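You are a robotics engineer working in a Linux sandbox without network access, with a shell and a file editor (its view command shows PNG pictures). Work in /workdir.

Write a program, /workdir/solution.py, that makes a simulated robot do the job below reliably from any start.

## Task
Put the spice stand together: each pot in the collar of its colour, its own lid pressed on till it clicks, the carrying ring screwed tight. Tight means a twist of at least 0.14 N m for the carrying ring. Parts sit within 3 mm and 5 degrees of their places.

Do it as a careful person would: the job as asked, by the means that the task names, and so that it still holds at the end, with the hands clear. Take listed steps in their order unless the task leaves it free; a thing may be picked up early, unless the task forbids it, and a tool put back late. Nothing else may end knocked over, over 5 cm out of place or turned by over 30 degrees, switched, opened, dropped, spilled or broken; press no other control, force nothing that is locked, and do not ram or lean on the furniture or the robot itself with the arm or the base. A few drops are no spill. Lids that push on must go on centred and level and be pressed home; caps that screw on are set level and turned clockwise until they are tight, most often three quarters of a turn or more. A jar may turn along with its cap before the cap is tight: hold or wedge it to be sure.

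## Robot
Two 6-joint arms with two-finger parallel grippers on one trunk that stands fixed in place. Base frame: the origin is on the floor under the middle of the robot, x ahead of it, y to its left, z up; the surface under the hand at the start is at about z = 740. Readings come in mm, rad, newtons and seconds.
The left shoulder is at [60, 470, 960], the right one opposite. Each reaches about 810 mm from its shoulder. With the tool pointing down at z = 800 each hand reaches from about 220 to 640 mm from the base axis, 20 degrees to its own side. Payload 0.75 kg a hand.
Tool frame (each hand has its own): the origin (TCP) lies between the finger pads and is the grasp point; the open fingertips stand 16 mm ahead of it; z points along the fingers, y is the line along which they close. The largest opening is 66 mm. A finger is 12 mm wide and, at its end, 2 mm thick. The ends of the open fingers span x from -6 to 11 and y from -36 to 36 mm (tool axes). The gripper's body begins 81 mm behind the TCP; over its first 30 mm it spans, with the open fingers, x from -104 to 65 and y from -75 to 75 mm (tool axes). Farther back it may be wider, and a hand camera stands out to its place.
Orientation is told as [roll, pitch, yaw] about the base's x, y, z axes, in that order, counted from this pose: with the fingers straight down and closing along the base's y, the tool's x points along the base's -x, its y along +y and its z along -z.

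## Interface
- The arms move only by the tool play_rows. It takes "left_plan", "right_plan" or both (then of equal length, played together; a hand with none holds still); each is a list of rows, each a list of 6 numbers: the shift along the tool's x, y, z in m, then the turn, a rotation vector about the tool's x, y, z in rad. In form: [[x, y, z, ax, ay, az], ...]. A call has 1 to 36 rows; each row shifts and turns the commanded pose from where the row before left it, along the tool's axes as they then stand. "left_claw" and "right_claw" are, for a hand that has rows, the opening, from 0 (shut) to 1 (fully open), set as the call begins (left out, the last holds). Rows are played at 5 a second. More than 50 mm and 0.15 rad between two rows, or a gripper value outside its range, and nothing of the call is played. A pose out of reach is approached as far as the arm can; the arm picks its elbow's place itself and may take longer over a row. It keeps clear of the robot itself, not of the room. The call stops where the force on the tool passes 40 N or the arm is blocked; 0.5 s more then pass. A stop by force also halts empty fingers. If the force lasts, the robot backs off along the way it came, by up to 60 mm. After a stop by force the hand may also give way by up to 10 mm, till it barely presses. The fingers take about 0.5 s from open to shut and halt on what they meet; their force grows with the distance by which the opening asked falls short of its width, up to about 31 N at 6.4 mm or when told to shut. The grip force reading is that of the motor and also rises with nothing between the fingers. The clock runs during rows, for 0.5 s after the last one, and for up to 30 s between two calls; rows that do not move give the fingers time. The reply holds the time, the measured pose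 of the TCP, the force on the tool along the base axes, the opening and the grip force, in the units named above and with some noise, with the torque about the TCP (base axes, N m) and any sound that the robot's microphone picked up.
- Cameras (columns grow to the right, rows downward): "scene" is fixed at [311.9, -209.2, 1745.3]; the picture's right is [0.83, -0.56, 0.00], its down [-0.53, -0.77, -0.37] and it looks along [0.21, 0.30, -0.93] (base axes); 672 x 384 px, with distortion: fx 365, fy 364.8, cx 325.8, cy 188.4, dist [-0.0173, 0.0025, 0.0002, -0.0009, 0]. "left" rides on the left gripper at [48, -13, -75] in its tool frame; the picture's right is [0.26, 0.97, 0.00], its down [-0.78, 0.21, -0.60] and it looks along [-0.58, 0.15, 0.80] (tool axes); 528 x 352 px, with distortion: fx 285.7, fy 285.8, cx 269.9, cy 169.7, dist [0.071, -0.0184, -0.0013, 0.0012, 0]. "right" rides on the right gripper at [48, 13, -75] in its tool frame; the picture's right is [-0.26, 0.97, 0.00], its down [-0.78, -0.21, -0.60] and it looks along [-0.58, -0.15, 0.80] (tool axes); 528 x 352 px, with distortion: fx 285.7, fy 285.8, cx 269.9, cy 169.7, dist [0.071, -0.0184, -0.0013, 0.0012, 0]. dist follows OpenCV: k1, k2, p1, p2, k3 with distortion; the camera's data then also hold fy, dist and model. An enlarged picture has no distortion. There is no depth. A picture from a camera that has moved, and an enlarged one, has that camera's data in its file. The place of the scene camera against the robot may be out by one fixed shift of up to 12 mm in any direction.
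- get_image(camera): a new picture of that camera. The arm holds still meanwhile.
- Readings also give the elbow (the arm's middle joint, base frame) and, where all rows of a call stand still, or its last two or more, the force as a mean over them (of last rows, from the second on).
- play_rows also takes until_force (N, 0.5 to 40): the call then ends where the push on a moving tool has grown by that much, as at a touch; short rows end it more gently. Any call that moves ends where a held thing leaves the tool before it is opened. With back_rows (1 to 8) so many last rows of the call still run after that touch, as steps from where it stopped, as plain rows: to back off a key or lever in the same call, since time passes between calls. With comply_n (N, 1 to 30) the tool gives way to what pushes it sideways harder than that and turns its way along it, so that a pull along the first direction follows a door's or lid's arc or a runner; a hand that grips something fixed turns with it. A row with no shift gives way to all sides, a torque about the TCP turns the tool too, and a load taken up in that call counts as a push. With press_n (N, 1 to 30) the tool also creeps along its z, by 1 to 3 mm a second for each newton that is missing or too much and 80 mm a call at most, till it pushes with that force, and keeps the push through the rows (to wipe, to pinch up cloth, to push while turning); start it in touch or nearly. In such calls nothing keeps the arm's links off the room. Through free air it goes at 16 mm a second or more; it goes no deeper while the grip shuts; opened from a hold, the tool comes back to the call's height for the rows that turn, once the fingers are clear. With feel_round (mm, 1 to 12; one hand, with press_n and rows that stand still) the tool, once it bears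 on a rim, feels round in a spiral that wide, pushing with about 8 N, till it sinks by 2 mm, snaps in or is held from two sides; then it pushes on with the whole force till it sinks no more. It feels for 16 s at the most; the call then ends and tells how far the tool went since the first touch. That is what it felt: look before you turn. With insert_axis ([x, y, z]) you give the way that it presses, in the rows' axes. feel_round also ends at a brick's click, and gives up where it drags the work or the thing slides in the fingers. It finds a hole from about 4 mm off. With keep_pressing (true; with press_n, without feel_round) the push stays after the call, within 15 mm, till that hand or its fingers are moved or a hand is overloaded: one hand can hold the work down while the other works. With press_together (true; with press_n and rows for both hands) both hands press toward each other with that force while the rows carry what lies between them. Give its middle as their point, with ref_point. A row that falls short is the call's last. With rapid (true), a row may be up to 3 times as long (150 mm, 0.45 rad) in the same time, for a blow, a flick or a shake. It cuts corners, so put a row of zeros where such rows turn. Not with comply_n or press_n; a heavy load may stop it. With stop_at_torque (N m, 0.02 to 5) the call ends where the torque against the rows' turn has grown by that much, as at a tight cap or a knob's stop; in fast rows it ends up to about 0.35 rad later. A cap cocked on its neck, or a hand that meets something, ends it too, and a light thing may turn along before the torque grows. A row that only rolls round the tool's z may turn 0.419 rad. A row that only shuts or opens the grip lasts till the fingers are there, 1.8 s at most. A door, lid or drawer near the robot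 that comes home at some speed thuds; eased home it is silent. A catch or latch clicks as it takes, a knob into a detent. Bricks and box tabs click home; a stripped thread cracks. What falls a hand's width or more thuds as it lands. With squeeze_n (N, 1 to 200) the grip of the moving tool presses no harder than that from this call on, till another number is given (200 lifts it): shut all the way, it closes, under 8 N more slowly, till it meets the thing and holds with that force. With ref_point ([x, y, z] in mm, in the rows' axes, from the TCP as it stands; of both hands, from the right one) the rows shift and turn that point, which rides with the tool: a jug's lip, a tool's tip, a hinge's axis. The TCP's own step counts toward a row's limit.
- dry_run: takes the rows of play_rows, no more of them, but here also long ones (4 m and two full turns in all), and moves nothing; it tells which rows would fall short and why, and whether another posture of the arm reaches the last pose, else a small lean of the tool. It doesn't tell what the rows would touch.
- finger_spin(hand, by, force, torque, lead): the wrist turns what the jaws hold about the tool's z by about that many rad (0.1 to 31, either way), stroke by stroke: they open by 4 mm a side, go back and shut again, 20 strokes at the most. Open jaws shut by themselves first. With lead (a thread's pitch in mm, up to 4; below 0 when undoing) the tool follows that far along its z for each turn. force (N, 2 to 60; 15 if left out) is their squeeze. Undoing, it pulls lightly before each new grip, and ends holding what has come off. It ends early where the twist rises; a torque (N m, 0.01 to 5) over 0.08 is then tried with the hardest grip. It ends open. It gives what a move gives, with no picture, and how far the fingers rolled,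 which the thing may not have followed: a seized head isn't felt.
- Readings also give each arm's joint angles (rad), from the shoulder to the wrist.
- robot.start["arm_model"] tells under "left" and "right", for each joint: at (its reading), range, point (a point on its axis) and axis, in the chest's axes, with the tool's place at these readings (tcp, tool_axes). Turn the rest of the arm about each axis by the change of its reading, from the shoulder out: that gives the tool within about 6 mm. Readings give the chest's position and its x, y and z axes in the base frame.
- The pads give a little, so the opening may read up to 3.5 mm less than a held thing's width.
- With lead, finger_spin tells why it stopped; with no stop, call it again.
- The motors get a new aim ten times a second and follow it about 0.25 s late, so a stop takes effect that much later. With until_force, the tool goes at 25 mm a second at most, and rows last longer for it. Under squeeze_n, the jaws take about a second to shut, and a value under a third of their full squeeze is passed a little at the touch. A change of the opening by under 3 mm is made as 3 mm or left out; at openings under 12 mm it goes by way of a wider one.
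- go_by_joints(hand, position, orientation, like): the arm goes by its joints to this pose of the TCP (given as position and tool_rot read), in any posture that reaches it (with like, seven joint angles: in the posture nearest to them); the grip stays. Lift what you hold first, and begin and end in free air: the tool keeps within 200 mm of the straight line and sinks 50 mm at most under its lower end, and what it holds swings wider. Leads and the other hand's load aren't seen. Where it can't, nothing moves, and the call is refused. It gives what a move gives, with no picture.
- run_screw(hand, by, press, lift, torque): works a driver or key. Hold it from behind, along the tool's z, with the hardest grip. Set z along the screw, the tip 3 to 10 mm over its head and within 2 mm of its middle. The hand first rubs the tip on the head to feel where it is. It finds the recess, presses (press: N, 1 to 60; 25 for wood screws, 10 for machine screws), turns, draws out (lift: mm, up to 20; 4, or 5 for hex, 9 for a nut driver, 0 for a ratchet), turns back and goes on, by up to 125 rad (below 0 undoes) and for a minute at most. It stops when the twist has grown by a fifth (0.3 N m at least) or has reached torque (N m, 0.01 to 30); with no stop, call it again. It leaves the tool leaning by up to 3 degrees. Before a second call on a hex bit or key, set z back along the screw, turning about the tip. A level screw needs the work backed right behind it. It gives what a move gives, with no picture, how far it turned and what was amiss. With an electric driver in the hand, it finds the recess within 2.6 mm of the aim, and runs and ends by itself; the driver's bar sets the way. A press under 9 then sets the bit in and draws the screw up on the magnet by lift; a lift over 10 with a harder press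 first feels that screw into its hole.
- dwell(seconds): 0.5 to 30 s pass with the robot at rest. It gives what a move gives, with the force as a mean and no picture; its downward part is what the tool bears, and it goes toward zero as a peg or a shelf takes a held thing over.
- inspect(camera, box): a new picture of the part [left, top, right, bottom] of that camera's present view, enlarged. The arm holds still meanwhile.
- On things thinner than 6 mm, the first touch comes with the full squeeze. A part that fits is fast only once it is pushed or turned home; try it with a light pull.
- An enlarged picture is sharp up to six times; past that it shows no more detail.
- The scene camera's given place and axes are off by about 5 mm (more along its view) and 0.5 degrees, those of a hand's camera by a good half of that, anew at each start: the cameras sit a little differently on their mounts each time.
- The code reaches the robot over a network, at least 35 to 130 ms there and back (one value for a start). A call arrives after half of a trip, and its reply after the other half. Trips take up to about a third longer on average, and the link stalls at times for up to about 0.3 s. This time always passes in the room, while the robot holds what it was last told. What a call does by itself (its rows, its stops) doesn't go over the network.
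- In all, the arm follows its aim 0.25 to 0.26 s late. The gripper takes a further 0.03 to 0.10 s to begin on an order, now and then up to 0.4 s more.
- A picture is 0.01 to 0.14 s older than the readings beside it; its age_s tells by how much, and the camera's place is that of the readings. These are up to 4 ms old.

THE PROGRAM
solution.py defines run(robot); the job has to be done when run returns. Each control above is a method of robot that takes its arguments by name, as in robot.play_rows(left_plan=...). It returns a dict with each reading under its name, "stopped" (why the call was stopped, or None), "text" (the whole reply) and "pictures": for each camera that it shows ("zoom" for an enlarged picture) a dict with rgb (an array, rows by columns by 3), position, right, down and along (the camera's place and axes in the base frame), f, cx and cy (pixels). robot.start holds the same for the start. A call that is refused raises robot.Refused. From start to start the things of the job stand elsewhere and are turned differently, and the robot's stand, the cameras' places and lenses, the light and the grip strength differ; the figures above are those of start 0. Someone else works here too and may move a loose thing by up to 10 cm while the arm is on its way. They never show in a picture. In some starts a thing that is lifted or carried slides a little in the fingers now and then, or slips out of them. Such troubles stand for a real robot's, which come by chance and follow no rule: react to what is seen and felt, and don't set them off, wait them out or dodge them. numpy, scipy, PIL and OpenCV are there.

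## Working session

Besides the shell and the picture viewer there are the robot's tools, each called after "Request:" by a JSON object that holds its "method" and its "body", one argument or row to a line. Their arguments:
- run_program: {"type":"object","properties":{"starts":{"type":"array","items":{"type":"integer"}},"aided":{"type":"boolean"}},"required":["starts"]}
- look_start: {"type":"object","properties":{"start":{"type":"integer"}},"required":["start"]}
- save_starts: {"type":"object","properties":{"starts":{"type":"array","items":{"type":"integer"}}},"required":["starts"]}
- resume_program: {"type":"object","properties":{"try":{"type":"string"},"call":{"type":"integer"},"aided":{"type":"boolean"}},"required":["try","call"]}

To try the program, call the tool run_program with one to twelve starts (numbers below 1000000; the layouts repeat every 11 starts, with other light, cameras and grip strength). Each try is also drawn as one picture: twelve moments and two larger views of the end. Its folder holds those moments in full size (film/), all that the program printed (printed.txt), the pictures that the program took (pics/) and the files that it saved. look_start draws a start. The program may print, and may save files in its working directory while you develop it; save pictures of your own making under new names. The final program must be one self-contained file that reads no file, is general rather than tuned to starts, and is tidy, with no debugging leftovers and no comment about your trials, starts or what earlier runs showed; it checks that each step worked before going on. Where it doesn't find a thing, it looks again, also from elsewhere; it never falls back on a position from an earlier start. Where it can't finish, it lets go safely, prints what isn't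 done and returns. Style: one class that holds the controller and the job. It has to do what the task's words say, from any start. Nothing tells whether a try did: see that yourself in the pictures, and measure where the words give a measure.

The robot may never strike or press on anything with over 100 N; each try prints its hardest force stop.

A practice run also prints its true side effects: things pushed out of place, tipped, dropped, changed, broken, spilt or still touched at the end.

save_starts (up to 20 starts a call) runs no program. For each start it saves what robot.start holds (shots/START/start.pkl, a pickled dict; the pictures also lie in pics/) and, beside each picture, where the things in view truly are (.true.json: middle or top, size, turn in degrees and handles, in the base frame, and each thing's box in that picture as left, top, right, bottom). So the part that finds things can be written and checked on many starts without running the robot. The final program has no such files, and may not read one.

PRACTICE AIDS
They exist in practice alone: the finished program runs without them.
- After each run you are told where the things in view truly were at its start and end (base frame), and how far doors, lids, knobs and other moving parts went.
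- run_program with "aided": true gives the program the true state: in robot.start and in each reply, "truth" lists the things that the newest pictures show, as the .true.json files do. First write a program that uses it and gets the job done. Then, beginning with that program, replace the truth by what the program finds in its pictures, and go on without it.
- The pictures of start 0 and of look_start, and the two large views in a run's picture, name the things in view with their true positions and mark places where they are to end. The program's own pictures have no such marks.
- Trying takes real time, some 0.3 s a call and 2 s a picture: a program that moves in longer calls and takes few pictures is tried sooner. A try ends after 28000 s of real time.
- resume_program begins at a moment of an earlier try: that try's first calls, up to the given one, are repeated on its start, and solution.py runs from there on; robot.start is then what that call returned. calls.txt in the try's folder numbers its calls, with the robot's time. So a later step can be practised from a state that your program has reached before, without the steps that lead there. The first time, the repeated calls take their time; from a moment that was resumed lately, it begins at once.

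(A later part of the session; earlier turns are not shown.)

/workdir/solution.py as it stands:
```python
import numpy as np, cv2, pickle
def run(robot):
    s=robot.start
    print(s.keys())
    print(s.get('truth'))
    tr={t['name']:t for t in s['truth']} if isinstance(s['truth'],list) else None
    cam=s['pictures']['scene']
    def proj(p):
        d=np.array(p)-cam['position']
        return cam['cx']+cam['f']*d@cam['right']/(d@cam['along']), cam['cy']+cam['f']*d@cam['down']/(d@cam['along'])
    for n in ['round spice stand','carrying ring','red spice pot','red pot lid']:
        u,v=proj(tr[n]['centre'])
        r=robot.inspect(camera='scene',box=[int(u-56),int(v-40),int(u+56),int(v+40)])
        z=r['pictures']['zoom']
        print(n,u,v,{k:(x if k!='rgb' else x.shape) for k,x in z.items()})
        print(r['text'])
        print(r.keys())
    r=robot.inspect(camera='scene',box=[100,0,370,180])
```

Request:
{"method": "run_program", "body": {
  "starts": [4],
  "aided": true
}}

```text
start 4: the program ran to its end; ended at 1 s after 5 calls; force stops 0; side effects: none; picture: runs/002_start4/film.png
truly, at the start (base frame, mm): round spice stand middle [560.0, 25.0, 766.0], turned -90.0 degrees; red spice pot middle [588.0, 205.0, 769.0], turned 55.0 degrees; green spice pot middle [690.0, 214.0, 769.0], turned -137.0 degrees; blue spice pot middle [530.0, -207.0, 769.0], turned 93.0 degrees; white spice pot middle [600.0, 297.0, 769.0], turned 139.0 degrees; red pot lid middle [430.0, 181.0, 764.0], turned 148.0 degrees; green pot lid middle [487.0, -288.0, 764.0], turned -24.0 degrees; blue pot lid middle [437.0, 281.0, 764.0], turned 49.0 degrees; white pot lid middle [439.0, -178.0, 764.0], turned 57.0 degrees; carrying ring middle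 [614.0, -292.0, 759.0], turned 154.0 degrees; grey felt board middle [560.0, 25.0, 750.0], turned -90.0 degrees
truly, at the end (base frame, mm): round spice stand middle [560.0, 25.0, 766.0], turned -90.0 degrees; red spice pot middle [588.0, 205.0, 769.0], turned 55.0 degrees; green spice pot middle [690.0, 214.0, 769.0], turned -137.0 degrees; blue spice pot middle [530.0, -207.0, 769.0], turned 93.0 degrees; white spice pot middle [600.0, 297.0, 769.0], turned 139.0 degrees; red pot lid middle [430.0, 181.0, 764.0], turned 148.0 degrees; green pot lid middle [487.0, -288.0, 764.0], turned -24.0 degrees; blue pot lid middle [437.0, 281.0, 764.0], turned 49.0 degrees; white pot lid middle [439.0, -178.0, 764.0], turned 57.0 degrees; carrying ring middle [614.0, -292.0, 759.0], turned 154.0 degrees; grey felt board middle [560.0, 25.0, 750.0], turned -90.0 degrees
7.0, -288.0, 764.0], 'size': [49.0, 49.0, 29.0], 'yaw': -24.0, 'tilt': 0, 'foot_top_z': [750.0, 779.0]}, {'name': 'blue pot lid', 'centre': [437.0, 281.0, 764.0], 'size': [49.0, 49.0, 29.0], 'yaw': 49.0, 'tilt': 0, 'foot_top_z': [750.0, 779.0]}, {'name': 'white pot lid', 'centre': [439.0, -178.0, 764.0], 'size': [49.0, 49.0, 29.0], 'yaw': 57.0, 'tilt': 0, 'foot_top_z': [750.0, 779.0]}, {'name': 'carrying ring', 'centre': [614.0, -292.0, 759.0], 'size': [41.0, 26.0, 99.0], 'yaw': 154.0, 'tilt': 95, 'foot_top_z': [741.0, 776.0]}, {'name': 'grey felt board', 'centre': [560.0, 25.0, 750.0], 'size': [760.0, 300.0, 20.0], 'yaw': -90.0, 'tilt': 0, 'foot_top_z': [740.0, 760.0]}]
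round spice stand 324.2597446833667 184.35854740195865 {'position': array([ 248.4,  217.7, 1710.4]), 'right': array([-0.5335, -0.8458,  0.    ]), 'down': array([-0.7911,  0.499 , -0.3538]), 'along': array([ 0.2992, -0.1887, -0.9353]), 'f': 2299.7, 'cx': 344.4, 'cy': 213.1, 'age_s': 0.05, 'rgb': (384, 672, 3)}
4.80 times; it has an f, cx and cy of its own
dict_keys(['stopped', 'text', '4.80 times; it has an f, cx and cy of its own', 'truth', 'pictures'])
carrying ring 429.15174348092285 97.78703169061465 {'position': array([ 248.4,  217.7, 1710.4]), 'right': array([-0.5335, -0.8458,  0.    ]), 'down': array([-0.7911,  0.499 , -0.3538]), 'along': array([ 0.2992, -0.1887, -0.9353]), 'f': 2285.3, 'cx': -157.6, 'cy': 629.1, 'age_s': 0.047, 'rgb': (384, 672, 3)}
4.77 times; it has an f, cx and cy of its own
dict_keys(['stopped', 'text', '4.77 times; it has an f, cx and cy of its own', 'truth', 'pictures'])
red spice pot 242.7721582133433 216.6901558861226 {'position': array([ 248.4,  217.7, 1710.4]), 'right': array([-0.5335, -0.8458,  0.    ]), 'down': array([-0.7911,  0.499 , -0.3538]), 'along': array([ 0.2992, -0.1887, -0.9353]), 'f': 2297.3, 'cx': 737.7, 'cy': 59.6, 'age_s': 0.034, 'rgb': (384, 672, 3)}
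4.79 times; it has an f, cx and cy of its own
dict_keys(['stopped', 'text', '4.79 times; it has an f, cx and cy of its own', 'truth', 'pictures'])
red pot lid 292.4343552392838 275.9960001476288 {'position': array([ 248.4,  217.7, 1710.4]), 'right': array([-0.5335, -0.8458,  0.    ]), 'down': array([-0.7911,  0.499 , -0.3538]), 'along': array([ 0.2992, -0.1887, -0.9353]), 'f': 2297.3, 'cx': 497.8, 'cy': -223.5, 'age_s': 0.031, 'rgb': (384, 672, 3)}
4.79 times; it has an f, cx and cy of its own
dict_keys(['stopped', 'text', '4.79 times; it has an f, cx and cy of its own', 'truth', 'pictures'])
```

```bash
cd /workdir; ls -R runs/002_start4; cat runs/002_start4/calls.txt; cd runs/002_start4/pics; python3 -c "
import cv2,glob,numpy as np
f=sorted(glob.glob('*zoom*.png')); print(f)
ims=[cv2.imread(x) for x in f]
ims=[cv2.resize(i,(672,384)) if i.shape[:2]!=(384,672) else i for i in ims]
ims.append(ims[0]*0)
cv2.imwrite('/tmp/m.png',np.vstack([np.hstack(ims[i:i+2]) for i in range(0,6,2)]))"
```

```text
runs/002_start4:
calls.txt
film
film.png
pics
printed.txt
solution.py

runs/002_start4/film:
00_0s.png
01_0s.png
02_0s.png
03_0s.png
04_0s.png
05_0s.png
06_1s.png
07_1s.png
08_1s.png
09_1s.png
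10_1s.png
11_1s.png

runs/002_start4/pics:
000_left.json
000_left.png
000_right.json
000_right.png
000_scene.json
000_scene.png
001_zoom.json
001_zoom.png
002_zoom.json
002_zoom.png
003_zoom.json
003_zoom.png
004_zoom.json
004_zoom.png
005_zoom.json
005_zoom.png
1 0.1 s inspect
2 0.3 s inspect
3 0.4 s inspect
4 0.5 s inspect
5 0.6 s inspect
['001_zoom.png', '002_zoom.png', '003_zoom.png', '004_zoom.png', '005_zoom.png']
```

View /tmp/m.png

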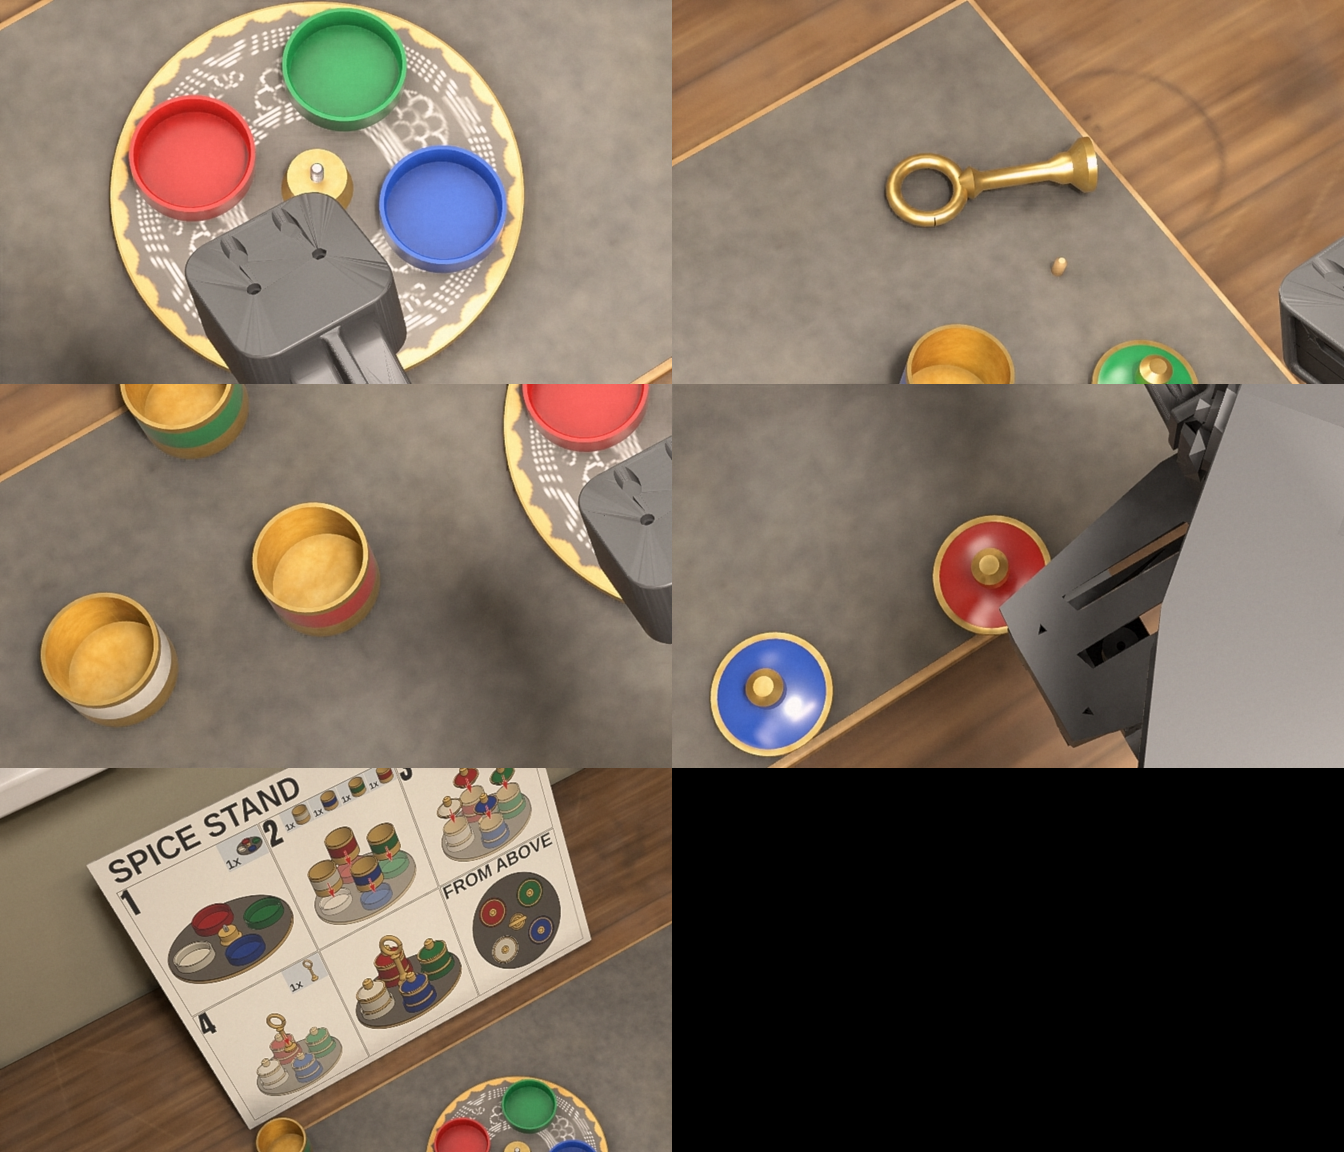

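```bash
cd /workdir; mkdir -p dev; cat > dev/base.py <<'E'
import numpy as np, cv2, pickle, time
from scipy.spatial.transform import Rotation as Rot
np.set_printoptions(precision=2,suppress=True,linewidth=160)
R0=np.diag([-1.,1,-1])
SH={'left':np.array([60,470,960.]),'right':np.array([60,-470,960.])}
def rotv(v): return Rot.from_rotvec(v).as_matrix()
def logR(R): return Rot.from_matrix(R).as_rotvec()
def rpy2R(r): return Rot.from_euler('xyz',r).as_matrix()@R0
def R2rpy(R): return Rot.from_matrix(R@R0.T).as_euler('xyz')
def toolR(az,tilt,roll=0):
    return rotv([0,0,az])@rotv([0,-tilt,0])@R0@rotv([0,0,roll])
def azim(h,p): return np.arctan2(p[1]-SH[h][1],p[0]-SH[h][0])
class Bot:
    def __init__(s,robot):
        s.r=robot; s.last=robot.start; s.log=[]
        s.cmd={h:s.pose(h) for h in SH}
        s.truth={t['name']:t for t in robot.start.get('truth',[])}
    def pose(s,h): return rpy2R(s.last[h+'_tool_rot']),np.array(s.last[h+'_position'],float)
    def upd(s,r):
        if 'left_position' in r: s.last=r
        for t in r.get('truth',[]) or []: s.truth[t['name']]=t
        return r
    def rows(s,h,R,p,step=30,astep=0.1,n=None):
        Rc,pc=s.cmd[h]; p=np.array(p,float)
        w=logR(Rc.T@R)
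        n=n or max(1,int(np.ceil(max(np.linalg.norm(p-pc)/step,np.linalg.norm(w)/astep))))
        out=[]
        for i in range(n):
            Ri=Rc@rotv(w*i/n)
            out.append(list(Ri.T@(p-pc)/n/1000)+list(w/n))
        return out
    def go(s,h,R,p,claw=None,step=30,astep=0.1,still=0,**kw):
        rows=s.rows(h,R,p,step,astep)+[[0]*6]*still
        for i in range(0,len(rows),36):
            a={h+'_plan':[[float(x) for x in r] for r in rows[i:i+36]]}
            if claw is not None: a[h+'_claw']=claw
            r=s.upd(s.r.play_rows(**a,**kw))
        s.cmd[h]=(R,np.array(p,float))
        return r
    def err(s,h):
        R,p=s.pose(h); Rc,pc=s.cmd[h]
        return p-pc,np.degrees(logR(R@Rc.T))
    def pic(s,cam,box=None,tag=''):
        r=s.r.get_image(camera=cam) if box is None else s.r.inspect(camera=cam,box=[int(b) for b in box])
        s.upd(r)
        c=r['pictures'][cam if box is None else 'zoom']
        s.log.append(dict(tag=tag,cam=cam,box=box,pic=c,read={k:v for k,v in s.last.items() if k not in('pictures','arm_model')},truth=dict(s.truth)))
        return c
    def save(s): pickle.dump(s.log,open('log.pkl','wb'))
def proj(c,p):
    d=np.array(p,float)-c['position']
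    return np.array([c['cx']+c['f']*d@c['right']/(d@c['along']), c['cy']+c['f']*d@c['down']/(d@c['along'])])
E
cat > dev/e1.py <<'E'
def run(robot):
    b=Bot(robot)
    h='left'
    p=np.array([450,300,900.])
    R=toolR(azim(h,p),np.radians(30))
    t=time.time()
    r=b.go(h,R,p); print(r['text']); print(r.keys(), r['pictures'].keys()); print(b.err(h),time.time()-t)
    for i in range(3):
        r=b.go(h,R,p); print('same',b.err(h),r[h+'_wrist_force'])
    for ax in range(3):
        for d in [1,1,1,1,1,1,1,1,-1,-1,-1,-1,-1,-1,-1,-1]:
            p=p+np.eye(3)[ax]*d
            r=b.go(h,R,p); print(ax,d,p,b.pose(h)[1],*b.err(h),r[h+'_wrist_force'],r['time'])
    print(time.time()-t)
    r=robot.dry_run(left_plan=[[0,0,0.4,0,0,0]]); print(r['text'],r.keys())
    r=robot.get_image(camera='left'); print(r['text'],r.keys())
E
cat dev/base.py dev/e1.py > solution.py
```

```text
(no output)
```

Request:
{"method": "run_program", "body": {
  "starts": [4],
  "aided": true
}}

```text
start 4: the program ran to its end; ended at 45 s after 54 calls; force stops 0; side effects: none; picture: runs/003_start4/film.png
truly, at the start (base frame, mm): round spice stand middle [560.0, 25.0, 766.0], turned -90.0 degrees; red spice pot middle [588.0, 205.0, 769.0], turned 55.0 degrees; green spice pot middle [690.0, 214.0, 769.0], turned -137.0 degrees; blue spice pot middle [530.0, -207.0, 769.0], turned 93.0 degrees; white spice pot middle [600.0, 297.0, 769.0], turned 139.0 degrees; red pot lid middle [430.0, 181.0, 764.0], turned 148.0 degrees; green pot lid middle [487.0, -288.0, 764.0], turned -24.0 degrees; blue pot lid middle [437.0, 281.0, 764.0], turned 49.0 degrees; white pot lid middle [439.0, -178.0, 764.0], turned 57.0 degrees; carrying ring middle [614.0, -292.0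, 759.0], turned 154.0 degrees; grey felt board middle [560.0, 25.0, 750.0], turned -90.0 degrees
truly, at the end (base frame, mm): round spice stand middle [560.0, 25.0, 766.0], turned -90.0 degrees; red spice pot middle [588.0, 205.0, 769.0], turned 55.0 degrees; green spice pot middle [690.0, 214.0, 769.0], turned -137.0 degrees; blue spice pot middle [530.0, -207.0, 769.0], turned 93.0 degrees; white spice pot middle [600.0, 297.0, 769.0], turned 139.0 degrees; red pot lid middle [430.0, 181.0, 764.0], turned 148.0 degrees; green pot lid middle [487.0, -288.0, 764.0], turned -24.0 degrees; white pot lid middle [439.0, -178.0, 764.0], turned 57.0 degrees; carrying ring middle [614.0, -292.0, 759.0], turned 154.0 degrees; grey felt board middle [560.0, 25.0, 750.0], turned -90.0 degrees
 0.89 -0.05] [1.9, -0.2, -1.4] 27.2
1 -1 [450. 304. 900.] [448.3 304.8 894.8] [-1.7  0.8 -5.2] [-0.4   0.83 -0.05] [0.8, 1.3, -2.7] 28.0
1 -1 [450. 303. 900.] [448.1 304.1 895. ] [-1.9  1.1 -5. ] [-0.4   0.83 -0.05] [1.2, 0.7, -2.3] 28.9
1 -1 [450. 302. 900.] [447.9 303.  895.2] [-2.1  1.  -4.8] [-0.33  0.74  0.01] [-1.9, 1.0, -2.5] 29.7
1 -1 [450. 301. 900.] [447.6 302.1 895.3] [-2.4  1.1 -4.7] [-0.4   0.83 -0.05] [-2.4, 0.9, -1.7] 30.5
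1 -1 [450. 300. 900.] [447.3 300.6 895.6] [-2.7  0.6 -4.4] [-0.4   0.83 -0.05] [-1.8, 1.5, -1.5] 31.3
2 1 [450. 300. 901.] [447.6 300.4 896.1] [-2.4  0.4 -4.9] [-0.35  0.69  0.01] [-2.1, 1.2, -2.8] 32.2
2 1 [450. 300. 902.] [447.1 300.5 896. ] [-2.9  0.5 -6. ] [-0.26  0.9  -0.11] [-1.3, 0.0, -3.5] 33.0
2 1 [450. 300. 903.] [447.  300.6 896. ] [-3.   0.6 -7. ] [-0.24  0.95 -0.11] [-0.6, 0.1, -3.0] 33.9
2 1 [450. 300. 904.] [447.1 300.7 896.3] [-2.9  0.7 -7.7] [-0.24  0.95 -0.11] [-0.3, 0.1, -2.7] 34.7
2 1 [450. 300. 905.] [446.6 300.9 896.2] [-3.4  0.9 -8.8] [-0.15  1.16 -0.11] [0.1, 0.2, -3.8] 35.6
2 1 [450. 300. 906.] [446.2 300.8 896.4] [-3.8  0.8 -9.6] [-0.13  1.22 -0.11] [-1.1, 0.8, -3.9] 36.4
2 1 [450. 300. 907.] [445.9 301.  896.5] [ -4.1   1.  -10.5] [-0.03  1.43 -0.1 ] [-1.2, 0.3, -4.6] 37.2
2 1 [450. 300. 908.] [445.7 301.3 896.4] [ -4.3   1.3 -11.6] [-0.08  1.57 -0.16] [0.0, -0.3, -6.2] 38.0
2 -1 [450. 300. 907.] [446.3 301.  897.1] [-3.7  1.  -9.9] [-0.13  1.47 -0.16] [0.5, 0.3, -2.9] 38.9
2 -1 [450. 300. 906.] [446.6 300.9 897.4] [-3.4  0.9 -8.6] [-0.15  1.41 -0.16] [1.4, 0.1, -2.4] 39.7
2 -1 [450. 300. 905.] [446.9 300.7 898. ] [-3.1  0.7 -7. ] [-0.19  1.31 -0.16] [0.8, -0.2, -1.6] 40.5
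2 -1 [450. 300. 904.] [448.  300.2 898.7] [-2.   0.2 -5.3] [-0.28  0.85 -0.11] [2.5, -1.4, -0.8] 41.4
2 -1 [450. 300. 903.] [448.2 300.1 898.9] [-1.8  0.1 -4.1] [-0.31  0.79 -0.11] [2.0, -1.7, 0.1] 42.2
2 -1 [450. 300. 902.] [449.2 299.7 899.5] [-0.8 -0.3 -2.5] [-0.51  0.57 -0.17] [2.1, -0.7, -0.3] 43.0
2 -1 [450. 300. 901.] [449.2 299.7 899.5] [-0.8 -0.3 -1.5] [-0.42  0.53 -0.11] [2.9, -1.1, 0.2] 43.8
2 -1 [450. 300. 900.] [449.3 299.6 899.6] [-0.7 -0.4 -0.4] [-0.46  0.43 -0.11] [1.9, -1.5, 0.2] 44.7
20.11312437057495
left hand would fall short: row 1 (row 1: joint 2 at its end (1 is at the shoulder); short by 57.0 mm and 0.0 rad; no clear posture reaches the last pose from here) dict_keys(['stopped', 'text', 'left hand would fall short', 'truth', 'pictures'])
taken dict_keys(['stopped', 'text', 'taken', 'truth', 'pictures'])
```

```bash
cd /workdir; cat runs/003*/printed.txt | cut -c1-400
```

```text
time: 2.2
left_position: [447.2, 298.3, 898.7]
left_tool_rot: [-0.009, -0.517, -0.412]
left_wrist_force: [4.5, -1.6, 0.7]
left_moment: [0.06, 0.11, -0.04]
left_grip_width: 65.9
left_gripper_force: 0.0
left_joint angles: [0.414, 0.089, 0.0, 2.129, 0.023, 0.407, -0.021]
left_elbow: [139.0, 435.0, 1253.9]
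right_position: [260.6, -125.5, 1076.8]
right_tool_rot: [-0.007, 0.007, 0.003]
right_wrist_force: [0.4, 0.4, 0.4]
right_moment: [0.0, -0.02, -0.01]
right_grip_width: 65.9
right_gripper_force: 0.1
right_joint angles: [1.042, 0.143, 0.0, 1.333, 0.003, 1.676, 1.038]
right_elbow: [111.0, -382.1, 1248.0]
left joints allow a turn about the tool's z of: [2.967, -2.967]
chest position: [0.1, 0.1, 959.9]
chest axes: [[1.0, 0.0, 0.0], [0.0, 1.0, 0.0], [0.0, 0.0, 1.0]]
dict_keys(['stopped', 'text', 'time', 'left_position', 'left_tool_rot', 'left_wrist_force', 'left_moment', 'left_grip_width', 'left_gripper_force', 'left_joint angles', 'left_elbow', 'right_position', 'right_tool_rot', 'right_wrist_force', 'right_moment', 'right_grip_width', 'right_gripper_force', 'right_joint angles', 'right_elbow', "left joints allow a turn about the tool's z of", 'chest positio
(array([-2.8, -1.7, -1.3]), array([-0.26,  0.53, -0.31])) 0.9128286838531494
same (array([-2.1, -0.8, -1.9]), array([-0.42,  0.53, -0.17])) [2.8, -2.8, -0.4]
same (array([-2.2, -0.7, -1.9]), array([-0.42,  0.53, -0.17])) [2.9, -2.3, -0.4]
same (array([-2.3, -0.6, -2. ]), array([-0.42,  0.53, -0.17])) [2.9, -1.8, -0.6]
0 1 [451. 300. 900.] [447.8 299.6 898. ] [-3.2 -0.4 -2. ] [-0.42  0.53 -0.17] [-0.3, -1.1, 0.8] 5.6
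0 1 [452. 300. 900.] [447.9 300.3 898.2] [-4.1  0.3 -1.8] [-0.46  0.43 -0.17] [-4.2, 1.5, -0.2] 6.4
0 1 [453. 300. 900.] [448.7 300.2 898.9] [-4.3  0.2 -1.1] [-0.51  0.32 -0.17] [-4.2, 1.3, -0.1] 7.2
0 1 [454. 300. 900.] [449.9 299.7 900. ] [-4.1 -0.3  0. ] [-0.58  0.16 -0.23] [-3.3, 1.0, -0.5] 8.1
0 1 [455. 300. 900.] [451.2 299.2 901.1] [-3.8 -0.8  1.1] [-0.67 -0.05 -0.17] [-5.0, 1.7, -0.5] 8.9
0 1 [456. 300. 900.] [451.8 298.9 902. ] [-4.2 -1.1  2. ] [-0.71 -0.15 -0.17] [-6.9, 2.2, -1.2] 9.7
0 1 [457. 300. 900.] [453.2 299.2 901.6] [-3.8 -0.8  1.6] [-0.71 -0.15 -0.17] [-5.9, 2.2, 0.2] 10.6
0 1 [458. 300. 900.] [454.7 298.9 902.1] [-3.3 -1.1  2.1] [-0.74 -0.21 -0.17] [-6.0, 0.9, 1.3] 11.4
0 -1 [457. 300. 900.] [455.2 298.8 902.3] [-1.8 -1.2  2.3] [-0.74 -0.21 -0.17] [-4.9, 1.4, 0.2] 12.2
0 -1 [456. 300. 900.] [455.3 298.7 902.2] [-0.7 -1.3  2.2] [-0.74 -0.21 -0.17] [-2.2, 0.8, 0.2] 13.1
0 -1 [455. 300. 900.] [455.3 298.9 902.2] [ 0.3 -1.1  2.2] [-0.74 -0.21 -0.11] [-1.1, 0.7, 0.8] 13.9
0 -1 [454. 300. 900.] [455.2 298.9 902.1] [ 1.2 -1.1  2.1] [-0.74 -0.21 -0.11] [1.1, 0.0, 1.4] 14.8
0 -1 [453. 300. 900.] [453.9 299.4 900.9] [ 0.9 -0.6  0.9] [-0.76 -0.01 -0.06] [3.1, -0.3, 1.2] 15.6
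0 -1 [452. 300. 900.] [453.5 299.5 900.2] [ 1.5 -0.5  0.2] [-0.71  0.1  -0.05] [3.2, -0.9, 0.9] 16.4
0 -1 [451. 300. 900.] [451.8 299.7 898.9] [ 0.8 -0.3 -1.1] [-0.6   0.36 -0.05] [4.0, -0.8, 0.5] 17.2
0 -1 [450. 300. 900.] [450.5 300.2 897.5] [ 0.5  0.2 -2.5] [-0.56  0.47 -0.05] [4.2, -0.9, 0.4] 18.1
1 1 [450. 301. 900.] [450.3 300.2 897.4] [ 0.3 -0.8 -2.6] [-0.51  0.57 -0.05] [3.8, -2.1, -0.4] 18.9
1 1 [450. 302. 900.] [450.1 300.1 897.3] [ 0.1 -1.9 -2.7] [-0.44  0.48 -0.22] [4.3, -2.4, -1.0] 19.7
1 1 [450. 303. 900.] [449.8 300.8 896.8] [-0.2 -2.2 -3.2] [-0.4   0.58 -0.22] [5.0, -3.0, -0.6] 20.6
1 1 [450. 304. 900.] [449.  302.1 895.5] [-1.  -1.9 -4.5] [-0.31  0.79 -0.17] [5.1, -2.8, -1.1] 21.4
1 1 [450. 305. 900.] [448.9 303.3 895.4] [-1.1 -1.7 -4.6] [-0.4   0.83 -0.22] [5.5, -3.0, -0.6] 22.2
1 1 [450. 306. 900.] [448.6 304.  894.7] [-1.4 -2.  -5.3] [-0.35  0.94 -0.22] [5.2, -2.8, -1.2] 23.1
1 1 [450. 307. 900.] [448.9 305.5 894.6] [-1.1 -1.5 -5.4] [-0.35  0.94 -0.16] [4.8, -1.8, -0.3] 23.9
1 1 [450. 308. 900.] [449.  306.  894.6] [-1.  -2.  -5.4] [-0.35  0.94 -0.16] [3.6, -1.8, -2.2] 24.7
1 -1 [450. 307. 900.] [449.  306.  894.6] [-1.  -1.  -5.4] [-0.35  0.94 -0.16] [3.3, -1.3, -1.6] 25.6
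1 -1 [450. 306. 900.] [449.1 306.4 894.7] [-0.9  0.4 -5.3] [-0.38  0.89  0.07] [1.9, -0.6, -1.5] 26.4
1 -1 [450. 305. 900.] [448.7 305.4 894.6] [-1.3  0.4 -5.4] [-0.38  0.89 -0.05] [1.9, -0.2, -1.4] 27.2
1 -1 [450. 304. 900.] [448.3 304.8 894.8] [-1.7  0.8 -5.2] [-0.4   0.83 -0.05] [0.8, 1.3, -2.7] 28.0
1 -1 [450. 303. 900.] [448.1 304.1 895. ] [-1.9  1.1 -5. ] [-0.4   0.83 -0.05] [1.2, 0.7, -2.3] 28.9
1 -1 [450. 302. 900.] [447.9 303.  895.2] [-2.1  1.  -4.8] [-0.33  0.74  0.01] [-1.9, 1.0, -2.5] 29.7
1 -1 [450. 301. 900.] [447.6 302.1 895.3] [-2.4  1.1 -4.7] [-0.4   0.83 -0.05] [-2.4, 0.9, -1.7] 30.5
1 -1 [450. 300. 900.] [447.3 300.6 895.6] [-2.7  0.6 -4.4] [-0.4   0.83 -0.05] [-1.8, 1.5, -1.5] 31.3
2 1 [450. 300. 901.] [447.6 300.4 896.1] [-2.4  0.4 -4.9] [-0.35  0.69  0.01] [-2.1, 1.2, -2.8] 32.2
2 1 [450. 300. 902.] [447.1 300.5 896. ] [-2.9  0.5 -6. ] [-0.26  0.9  -0.11] [-1.3, 0.0, -3.5] 33.0
2 1 [450. 300. 903.] [447.  300.6 896. ] [-3.   0.6 -7. ] [-0.24  0.95 -0.11] [-0.6, 0.1, -3.0] 33.9
2 1 [450. 300. 904.] [447.1 300.7 896.3] [-2.9  0.7 -7.7] [-0.24  0.95 -0.11] [-0.3, 0.1, -2.7] 34.7
2 1 [450. 300. 905.] [446.6 300.9 896.2] [-3.4  0.9 -8.8] [-0.15  1.16 -0.11] [0.1, 0.2, -3.8] 35.6
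2 1 [450. 300. 906.] [446.2 300.8 896.4] [-3.8  0.8 -9.6] [-0.13  1.22 -0.11] [-1.1, 0.8, -3.9] 36.4
2 1 [450. 300. 907.] [445.9 301.  896.5] [ -4.1   1.  -10.5] [-0.03  1.43 -0.1 ] [-1.2, 0.3, -4.6] 37.2
2 1 [450. 300. 908.] [445.7 301.3 896.4] [ -4.3   1.3 -11.6] [-0.08  1.57 -0.16] [0.0, -0.3, -6.2] 38.0
2 -1 [450. 300. 907.] [446.3 301.  897.1] [-3.7  1.  -9.9] [-0.13  1.47 -0.16] [0.5, 0.3, -2.9] 38.9
2 -1 [450. 300. 906.] [446.6 300.9 897.4] [-3.4  0.9 -8.6] [-0.15  1.41 -0.16] [1.4, 0.1, -2.4] 39.7
2 -1 [450. 300. 905.] [446.9 300.7 898. ] [-3.1  0.7 -7. ] [-0.19  1.31 -0.16] [0.8, -0.2, -1.6] 40.5
2 -1 [450. 300. 904.] [448.  300.2 898.7] [-2.   0.2 -5.3] [-0.28  0.85 -0.11] [2.5, -1.4, -0.8] 41.4
2 -1 [450. 300. 903.] [448.2 300.1 898.9] [-1.8  0.1 -4.1] [-0.31  0.79 -0.11] [2.0, -1.7, 0.1] 42.2
2 -1 [450. 300. 902.] [449.2 299.7 899.5] [-0.8 -0.3 -2.5] [-0.51  0.57 -0.17] [2.1, -0.7, -0.3] 43.0
2 -1 [450. 300. 901.] [449.2 299.7 899.5] [-0.8 -0.3 -1.5] [-0.42  0.53 -0.11] [2.9, -1.1, 0.2] 43.8
2 -1 [450. 300. 900.] [449.3 299.6 899.6] [-0.7 -0.4 -0.4] [-0.46  0.43 -0.11] [1.9, -1.5, 0.2] 44.7
20.11312437057495
left hand would fall short: row 1 (row 1: joint 2 at its end (1 is at the shoulder); short by 57.0 mm and 0.0 rad; no clear posture reaches the last pose from here) dict_keys(['stopped', 'text', 'left hand would fall short', 'truth', 'pictures'])
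taken dict_keys(['stopped', 'text', 'taken', 'truth', 'pictures'])
```

```bash
cd /workdir; cat >> dev/base.py <<'E'
def zbox(c,p,half):
    u,v=proj(c,p); d=(np.array(p,float)-c['position'])@c['along']; r=half*c['f']/d
    H,W=c['rgb'].shape[:2]; ru=r*W/H
    return [max(0,u-ru),max(0,v-r),min(W,u+ru),min(H,v+r)]
E
cat > dev/e2.py <<'E'
def run(robot):
    b=Bot(robot); T=dict(b.truth)
    def look(h,name,tilt,back,up,half,az=None,dz=0):
        c=np.array(T[name]['centre'])+[0,0,dz]
        a=azim(h,c) if az is None else az
        R=toolR(a,np.radians(tilt))
        p=c-back*np.array([np.cos(a),np.sin(a),0])+[0,0,up]
        b.go(h,R,[p[0],p[1],max(p[2],900)]); b.go(h,R,p,still=2)
        c0=b.pic(h,tag=name); b.pic(h,zbox(c0,c,half),tag=name)
    look('left','white spice pot',45,70,45,40)
    b.pic('scene',tag='hand')
    look('left','blue pot lid',45,60,25,35)
    b.go('left',b.cmd['left'][0],b.cmd['left'][1]+[0,0,120])
    look('left','round spice stand',30,70,90,100)
    look('left','round spice stand',45,50,55,25,dz=10)
    b.go('left',b.cmd['left'][0],b.cmd['left'][1]+[-50,100,150])
    look('right','carrying ring',0,30,60,55)
    look('right','carrying ring',35,60,50,55,az=np.radians(60))
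    b.go('right',b.cmd['right'][0],b.cmd['right'][1]+[0,0,80],claw=0,still=4)
    b.pic('right',tag='closed')
    b.save()
E
cat dev/base.py dev/e2.py > solution.py
cat > dev/mont.py <<'E'
import sys,cv2,glob,numpy as np
def mont(ims,cols,out='/tmp/m.png',w=528,h=352):
    o=[]
    for i in ims:
        s=min(w/i.shape[1],h/i.shape[0]); j=cv2.resize(i,None,fx=s,fy=s,interpolation=cv2.INTER_AREA) if abs(s-1)>1e-6 else i
        c=np.zeros((h,w,3),np.uint8); c[:j.shape[0],:j.shape[1]]=j[:h,:w]; o.append(c)
    while len(o)%cols: o.append(o[0]*0)
    cv2.imwrite(out,np.vstack([np.hstack(o[i:i+cols]) for i in range(0,len(o),cols)]))
if __name__=='__main__':
    ims=[]
    for f in sys.argv[2:]:
        i=cv2.imread(f); cv2.putText(i,f.split('/')[-1][:-4],(5,18),0,0.6,(0,255,255),2); ims.append(i)
    mont(ims,int(sys.argv[1]))
E
```

```text
(no output)
```

Request:
{"method": "run_program", "body": {
  "starts": [4],
  "aided": true
}}

```text
start 4: the program ran to its end; ended at 32 s after 29 calls; force stops 0; side effects: none; picture: runs/004_start4/film.png
truly, at the start (base frame, mm): round spice stand middle [560.0, 25.0, 766.0], turned -90.0 degrees; red spice pot middle [588.0, 205.0, 769.0], turned 55.0 degrees; green spice pot middle [690.0, 214.0, 769.0], turned -137.0 degrees; blue spice pot middle [530.0, -207.0, 769.0], turned 93.0 degrees; white spice pot middle [600.0, 297.0, 769.0], turned 139.0 degrees; red pot lid middle [430.0, 181.0, 764.0], turned 148.0 degrees; green pot lid middle [487.0, -288.0, 764.0], turned -24.0 degrees; blue pot lid middle [437.0, 281.0, 764.0], turned 49.0 degrees; white pot lid middle [439.0, -178.0, 764.0], turned 57.0 degrees; carrying ring middle [614.0, -292.0, 759.0], turned 154.0 degrees; grey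 felt board middle [560.0, 25.0, 750.0], turned -90.0 degrees
truly, at the end (base frame, mm): round spice stand middle [560.0, 25.0, 766.0], turned -90.0 degrees; red spice pot middle [588.0, 205.0, 769.0], turned 55.0 degrees; green spice pot middle [690.0, 214.0, 769.0], turned -137.0 degrees; blue spice pot middle [530.0, -207.0, 769.0], turned 93.0 degrees; white spice pot middle [600.0, 297.0, 769.0], turned 139.0 degrees; red pot lid middle [430.0, 181.0, 764.0], turned 148.0 degrees; green pot lid middle [487.0, -288.0, 764.0], turned -24.0 degrees; blue pot lid middle [437.0, 281.0, 764.0], turned 49.0 degrees; white pot lid middle [439.0, -178.0, 764.0], turned 57.0 degrees; carrying ring middle [614.0, -292.0, 759.0], turned 154.0 degrees; grey felt board middle [560.0, 25.0, 750.0], turned -90.0 degrees; leaflet middle [835.0, 25.0, 873.0], turned -90.0 degrees
```

```bash
cd /workdir; ls runs/004*/ runs/004*/pics | grep -v json | tr '\n' ' '
```

```text
runs/004_start4/: calls.txt film film.png log.pkl pics printed.txt solution.py  runs/004_start4/pics: 000_left.png 000_right.png 000_scene.png 004_left.png 005_zoom.png 006_scene.png 009_left.png 010_zoom.png 015_left.png 016_zoom.png 020_left.png 021_zoom.png 026_right.png 027_zoom.png 031_right.png 032_zoom.png 034_right.png 
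```

```bash
cd /workdir; python3 dev/mont.py 4 runs/004*/pics/0{04,05,09,10,15,16,20,21,26,27,31,32,34}*.png runs/004*/pics/006_scene.png; python3 -c "
import pickle
L=pickle.load(open('runs/004_start4/log.pkl','rb'))
print(L[-1]['truth']['leaflet'])"
```

```text
{'name': 'leaflet', 'centre': [835.0, 25.0, 873.0], 'size': [420.0, 193.0, 265.0], 'yaw': -90.0, 'tilt': 0, 'foot_top_z': [740.0, 1005.0]}
```

View /tmp/m.png

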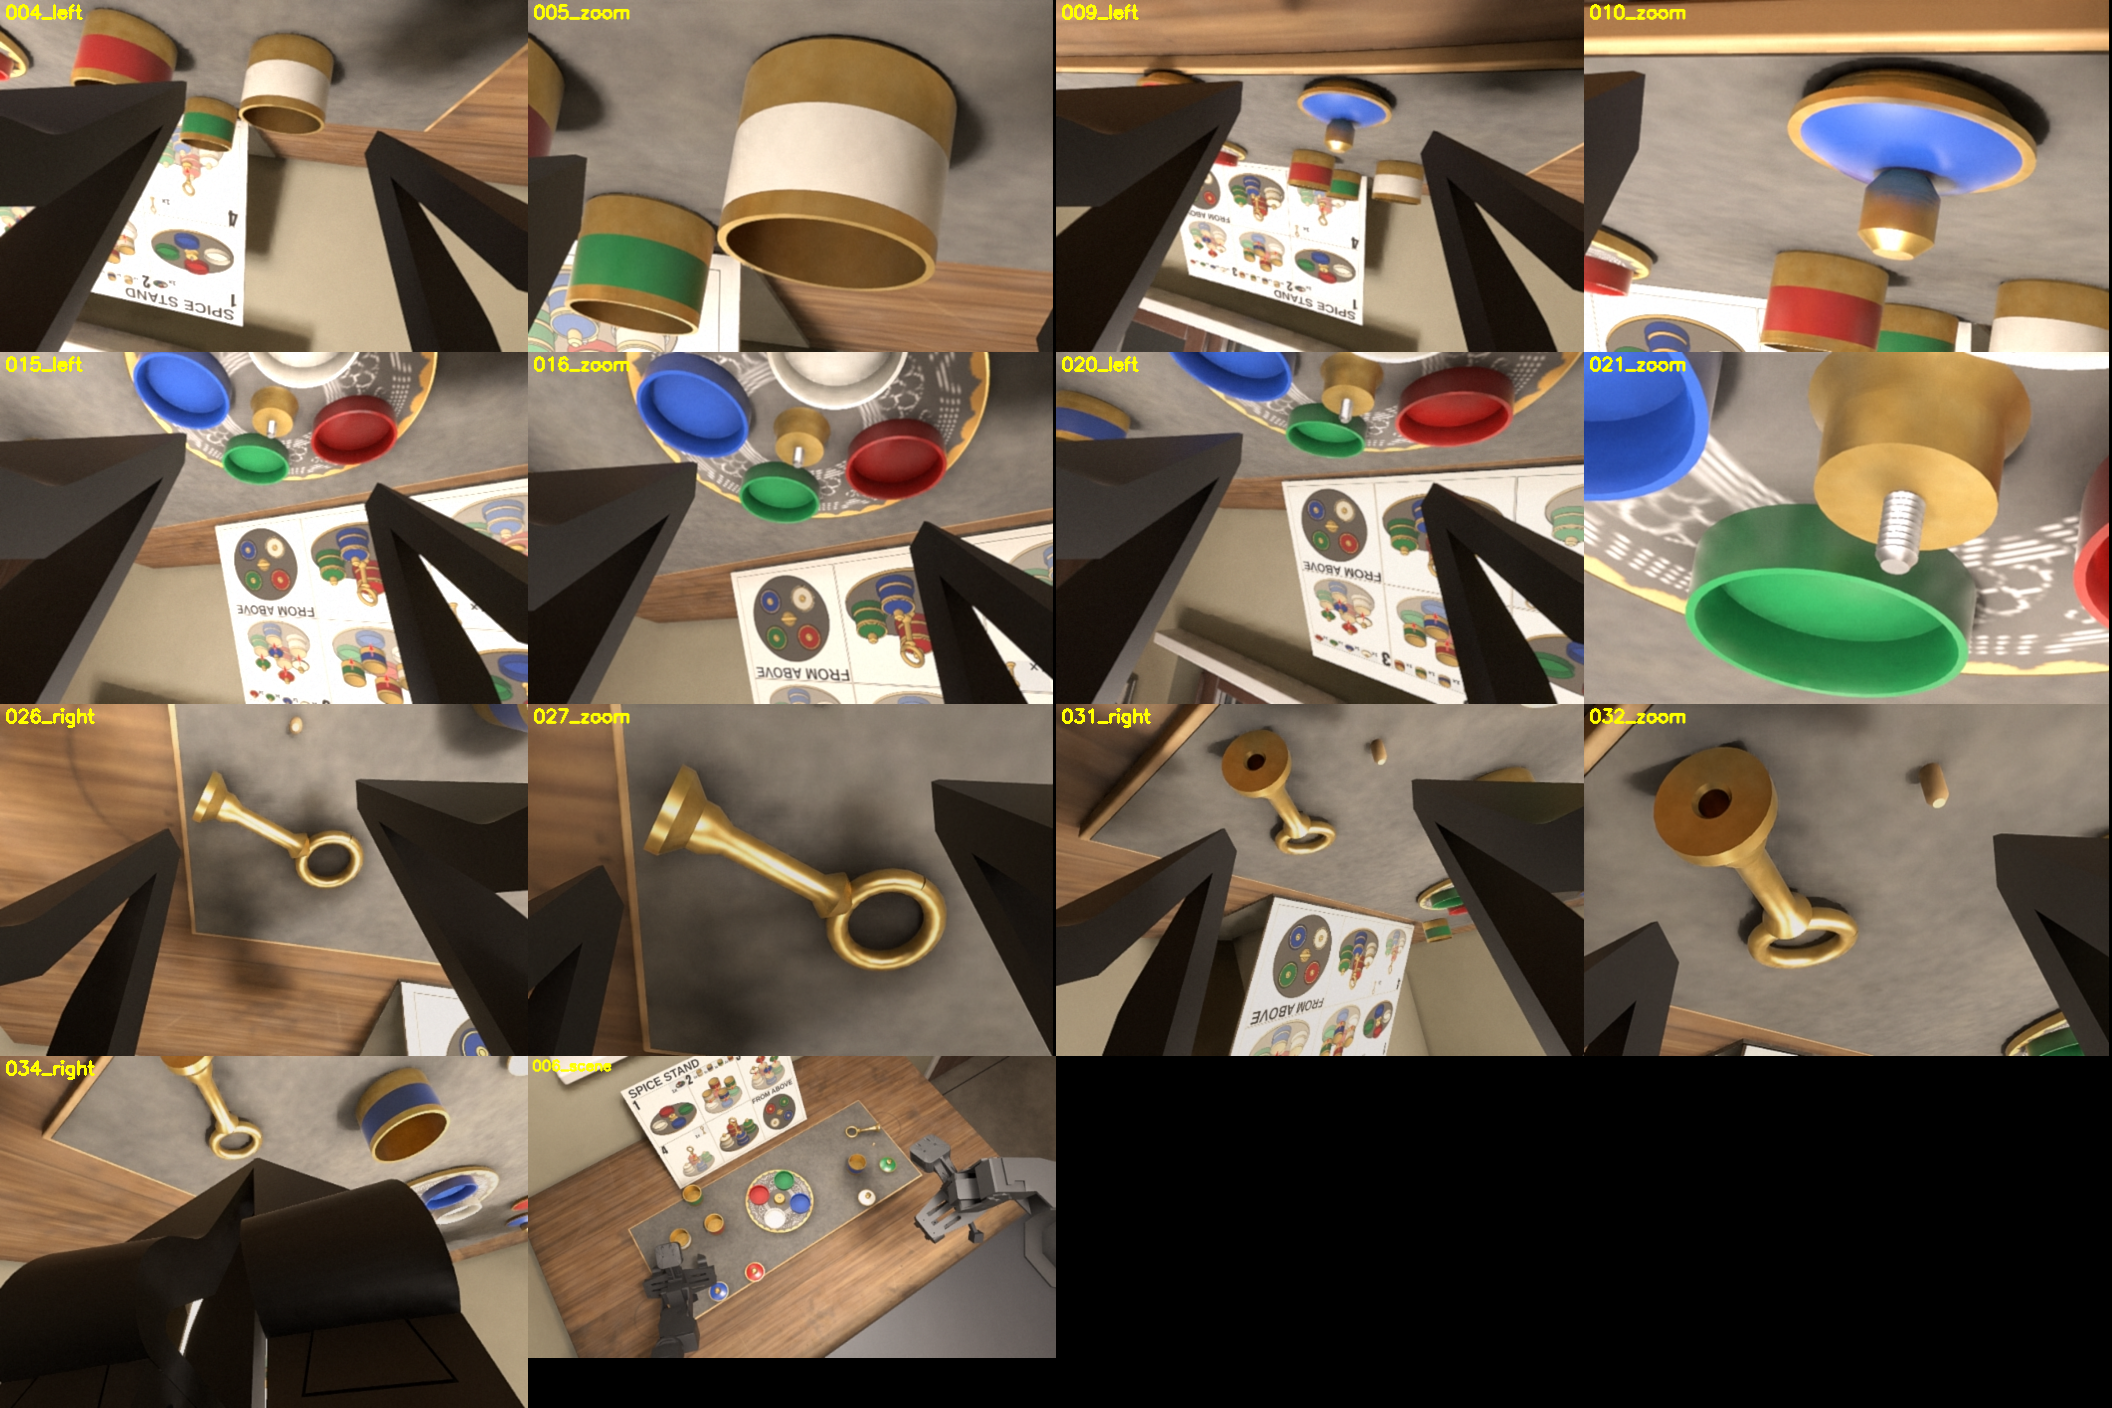

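```bash
cd /workdir; cat > dev/kin.py <<'E'
L1,L2,L3,OFF=305.94,300.0,200.0,0.1974
SGN={'left':np.array([-1,1,1,-1,1,-1.]),'right':np.ones(6)}
def Rz(a): c,s=np.cos(a),np.sin(a); return np.array([[c,-s,0],[s,c,0],[0,0,1.]])
def Ry(a): c,s=np.cos(a),np.sin(a); return np.array([[c,0,s],[0,1.,0],[-s,0,c]])
def fk(h,q):
    A=Rz(q[0]); f=q[1]+q[2]
    W=SH[h]+A@np.array([L1*np.sin(q[1]+OFF)+L2*np.sin(f),0,L1*np.cos(q[1]+OFF)+L2*np.cos(f)])
    R=A@Ry(f)@Rz(q[3])@Ry(q[4])@Rz(q[5])
    return R,W+L3*R[:,2]
def wrap(a): return (a+np.pi)%(2*np.pi)-np.pi
def ik(h,R,p,near=None):
    w=p-L3*R[:,2]-SH[h]; d=np.linalg.norm(w)
    c=(d*d-L1*L1-L2*L2)/(2*L1*L2)
    if abs(c)>1: return None
    e=np.arccos(c); q1=np.arctan2(w[1],w[0])
    up=np.arctan2(np.hypot(w[0],w[1]),w[2])-np.arctan2(L2*np.sin(e),L1+L2*np.cos(e))
    q2=up-OFF; q3=e+OFF
    M=(Rz(q1)@Ry(q2+q3)).T@R
    best=None
    for s in (1,-1):
        q5=s*np.arccos(np.clip(M[2,2],-1,1)); q4=np.arctan2(s*M[1,2],s*M[0,2]); q6=np.arctan2(s*M[2,1],-s*M[2,0])
        q=np.array([q1,q2,q3,q4,q5,q6]); cost=abs(q4-(0 if near is None else near[3]))
        if best is None or cost<best[0]: best=cost,q
    return best[1]
def qread(h,r): return np.array(r[h+'_joint angles'])[[0,1,3,4,5,6]]*SGN[h]
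E
cat dev/base.py dev/kin.py > /tmp/k.py; cat >> /tmp/k.py <<'E'
L=pickle.load(open('runs/004_start4/log.pkl','rb'))
for l in L[::2]:
    r=l['read']
    for h in SH:
        q=qread(h,r); R,p=fk(h,q); Rr=rpy2R(r[h+'_tool_rot']); pr=np.array(r[h+'_position'])
        print(h,Rr.T@(pr-p),np.degrees(logR(R.T@Rr)),(ik(h,Rr,pr)-q)*1000)
E
python3 /tmp/k.py
cat > dev/e3.py <<'E'
def run(robot):
    b=Bot(robot); out=[]
    for h,p,tilt in (('left',[580,150,900.],30),('right',[500,-300,900.],10)):
        p=np.array(p); R=toolR(azim(h,p),np.radians(tilt))
        b.go(h,R,p,still=2); q0=ik(h,R,p)
        seq=list(range(2,21,2))+list(range(18,-21,-2))+list(range(-18,1,2))
        amp=np.array([1,1,1.5,3,2,3])*0.001
        for k in seq:
            qc=q0+k*amp
            r=b.go(h,*fk(h,qc))
            out.append((h,qc,qread(h,r),r[h+'_position'],r[h+'_tool_rot'],r[h+'_wrist_force'],r[h+'_moment']))
    pickle.dump(out,open('out.pkl','wb'))
E
cat dev/base.py dev/kin.py dev/e3.py > solution.py
```

```text
left [-0.19  0.1  -0.39] [ 0.03 -0.03 -0.05] [ 0.6  -1.37  0.9   5.49 -0.09 -5.83]
right [ 0.13 -0.06  0.09] [-0.03 -0.05  0.07] [ 0.47 -1.04  1.7  -0.5  -1.49  1.69]
left [-0.19  0.1  -0.39] [ 0.03 -0.03 -0.05] [ 0.6  -1.37  0.9   5.49 -0.09 -5.83]
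right [ 0.13 -0.06  0.09] [-0.03 -0.05  0.07] [ 0.47 -1.04  1.7  -0.5  -1.49  1.69]
left [ 0.58 -0.23 -0.63] [-0.04 -0.03 -0.03] [-1.76 -0.82  3.21 -3.72 -2.85  1.43]
right [ 0.23 -0.05  0.2 ] [-0.03 -0.05  0.07] [ 0.68 -1.25  2.32 -0.5  -1.9   1.9 ]
left [-0.57  0.39 -0.99] [ 0.11 -0.14 -0.07] [ 1.55 -2.73  1.75 -4.81 -1.38  4.05]
right [ 0.23 -0.05  0.2 ] [-0.03 -0.05  0.07] [ 0.68 -1.25  2.32 -0.5  -1.9   1.9 ]
left [ 0.38  0.3  -0.34] [-0.08  0.03 -0.05] [ 0.06 -1.28  2.35  8.47 -0.53 -9.27]
right [ 0.23 -0.05  0.2 ] [-0.03 -0.05  0.07] [ 0.68 -1.25  2.32 -0.5  -1.9   1.9 ]
left [-0.58 -0.61 -1.09] [ 0.04 -0.2  -0.  ] [-1.   -3.61  2.46 -1.91 -2.21  0.97]
right [ 0.02 -0.01 -0.73] [ 0.07 -0.08 -0.05] [ 0.44 -2.31  1.91 -1.36 -1.06  0.01]
left [ 0.83 -0.35 -0.26] [ 0.05  0.03 -0.02] [-0.24 -1.67  3.5  -2.76 -1.07  2.23]
right [-0.32  0.11 -0.58] [ 0.01 -0.12 -0.04] [-0.63 -1.73  1.72  3.28  0.29 -3.61]
```

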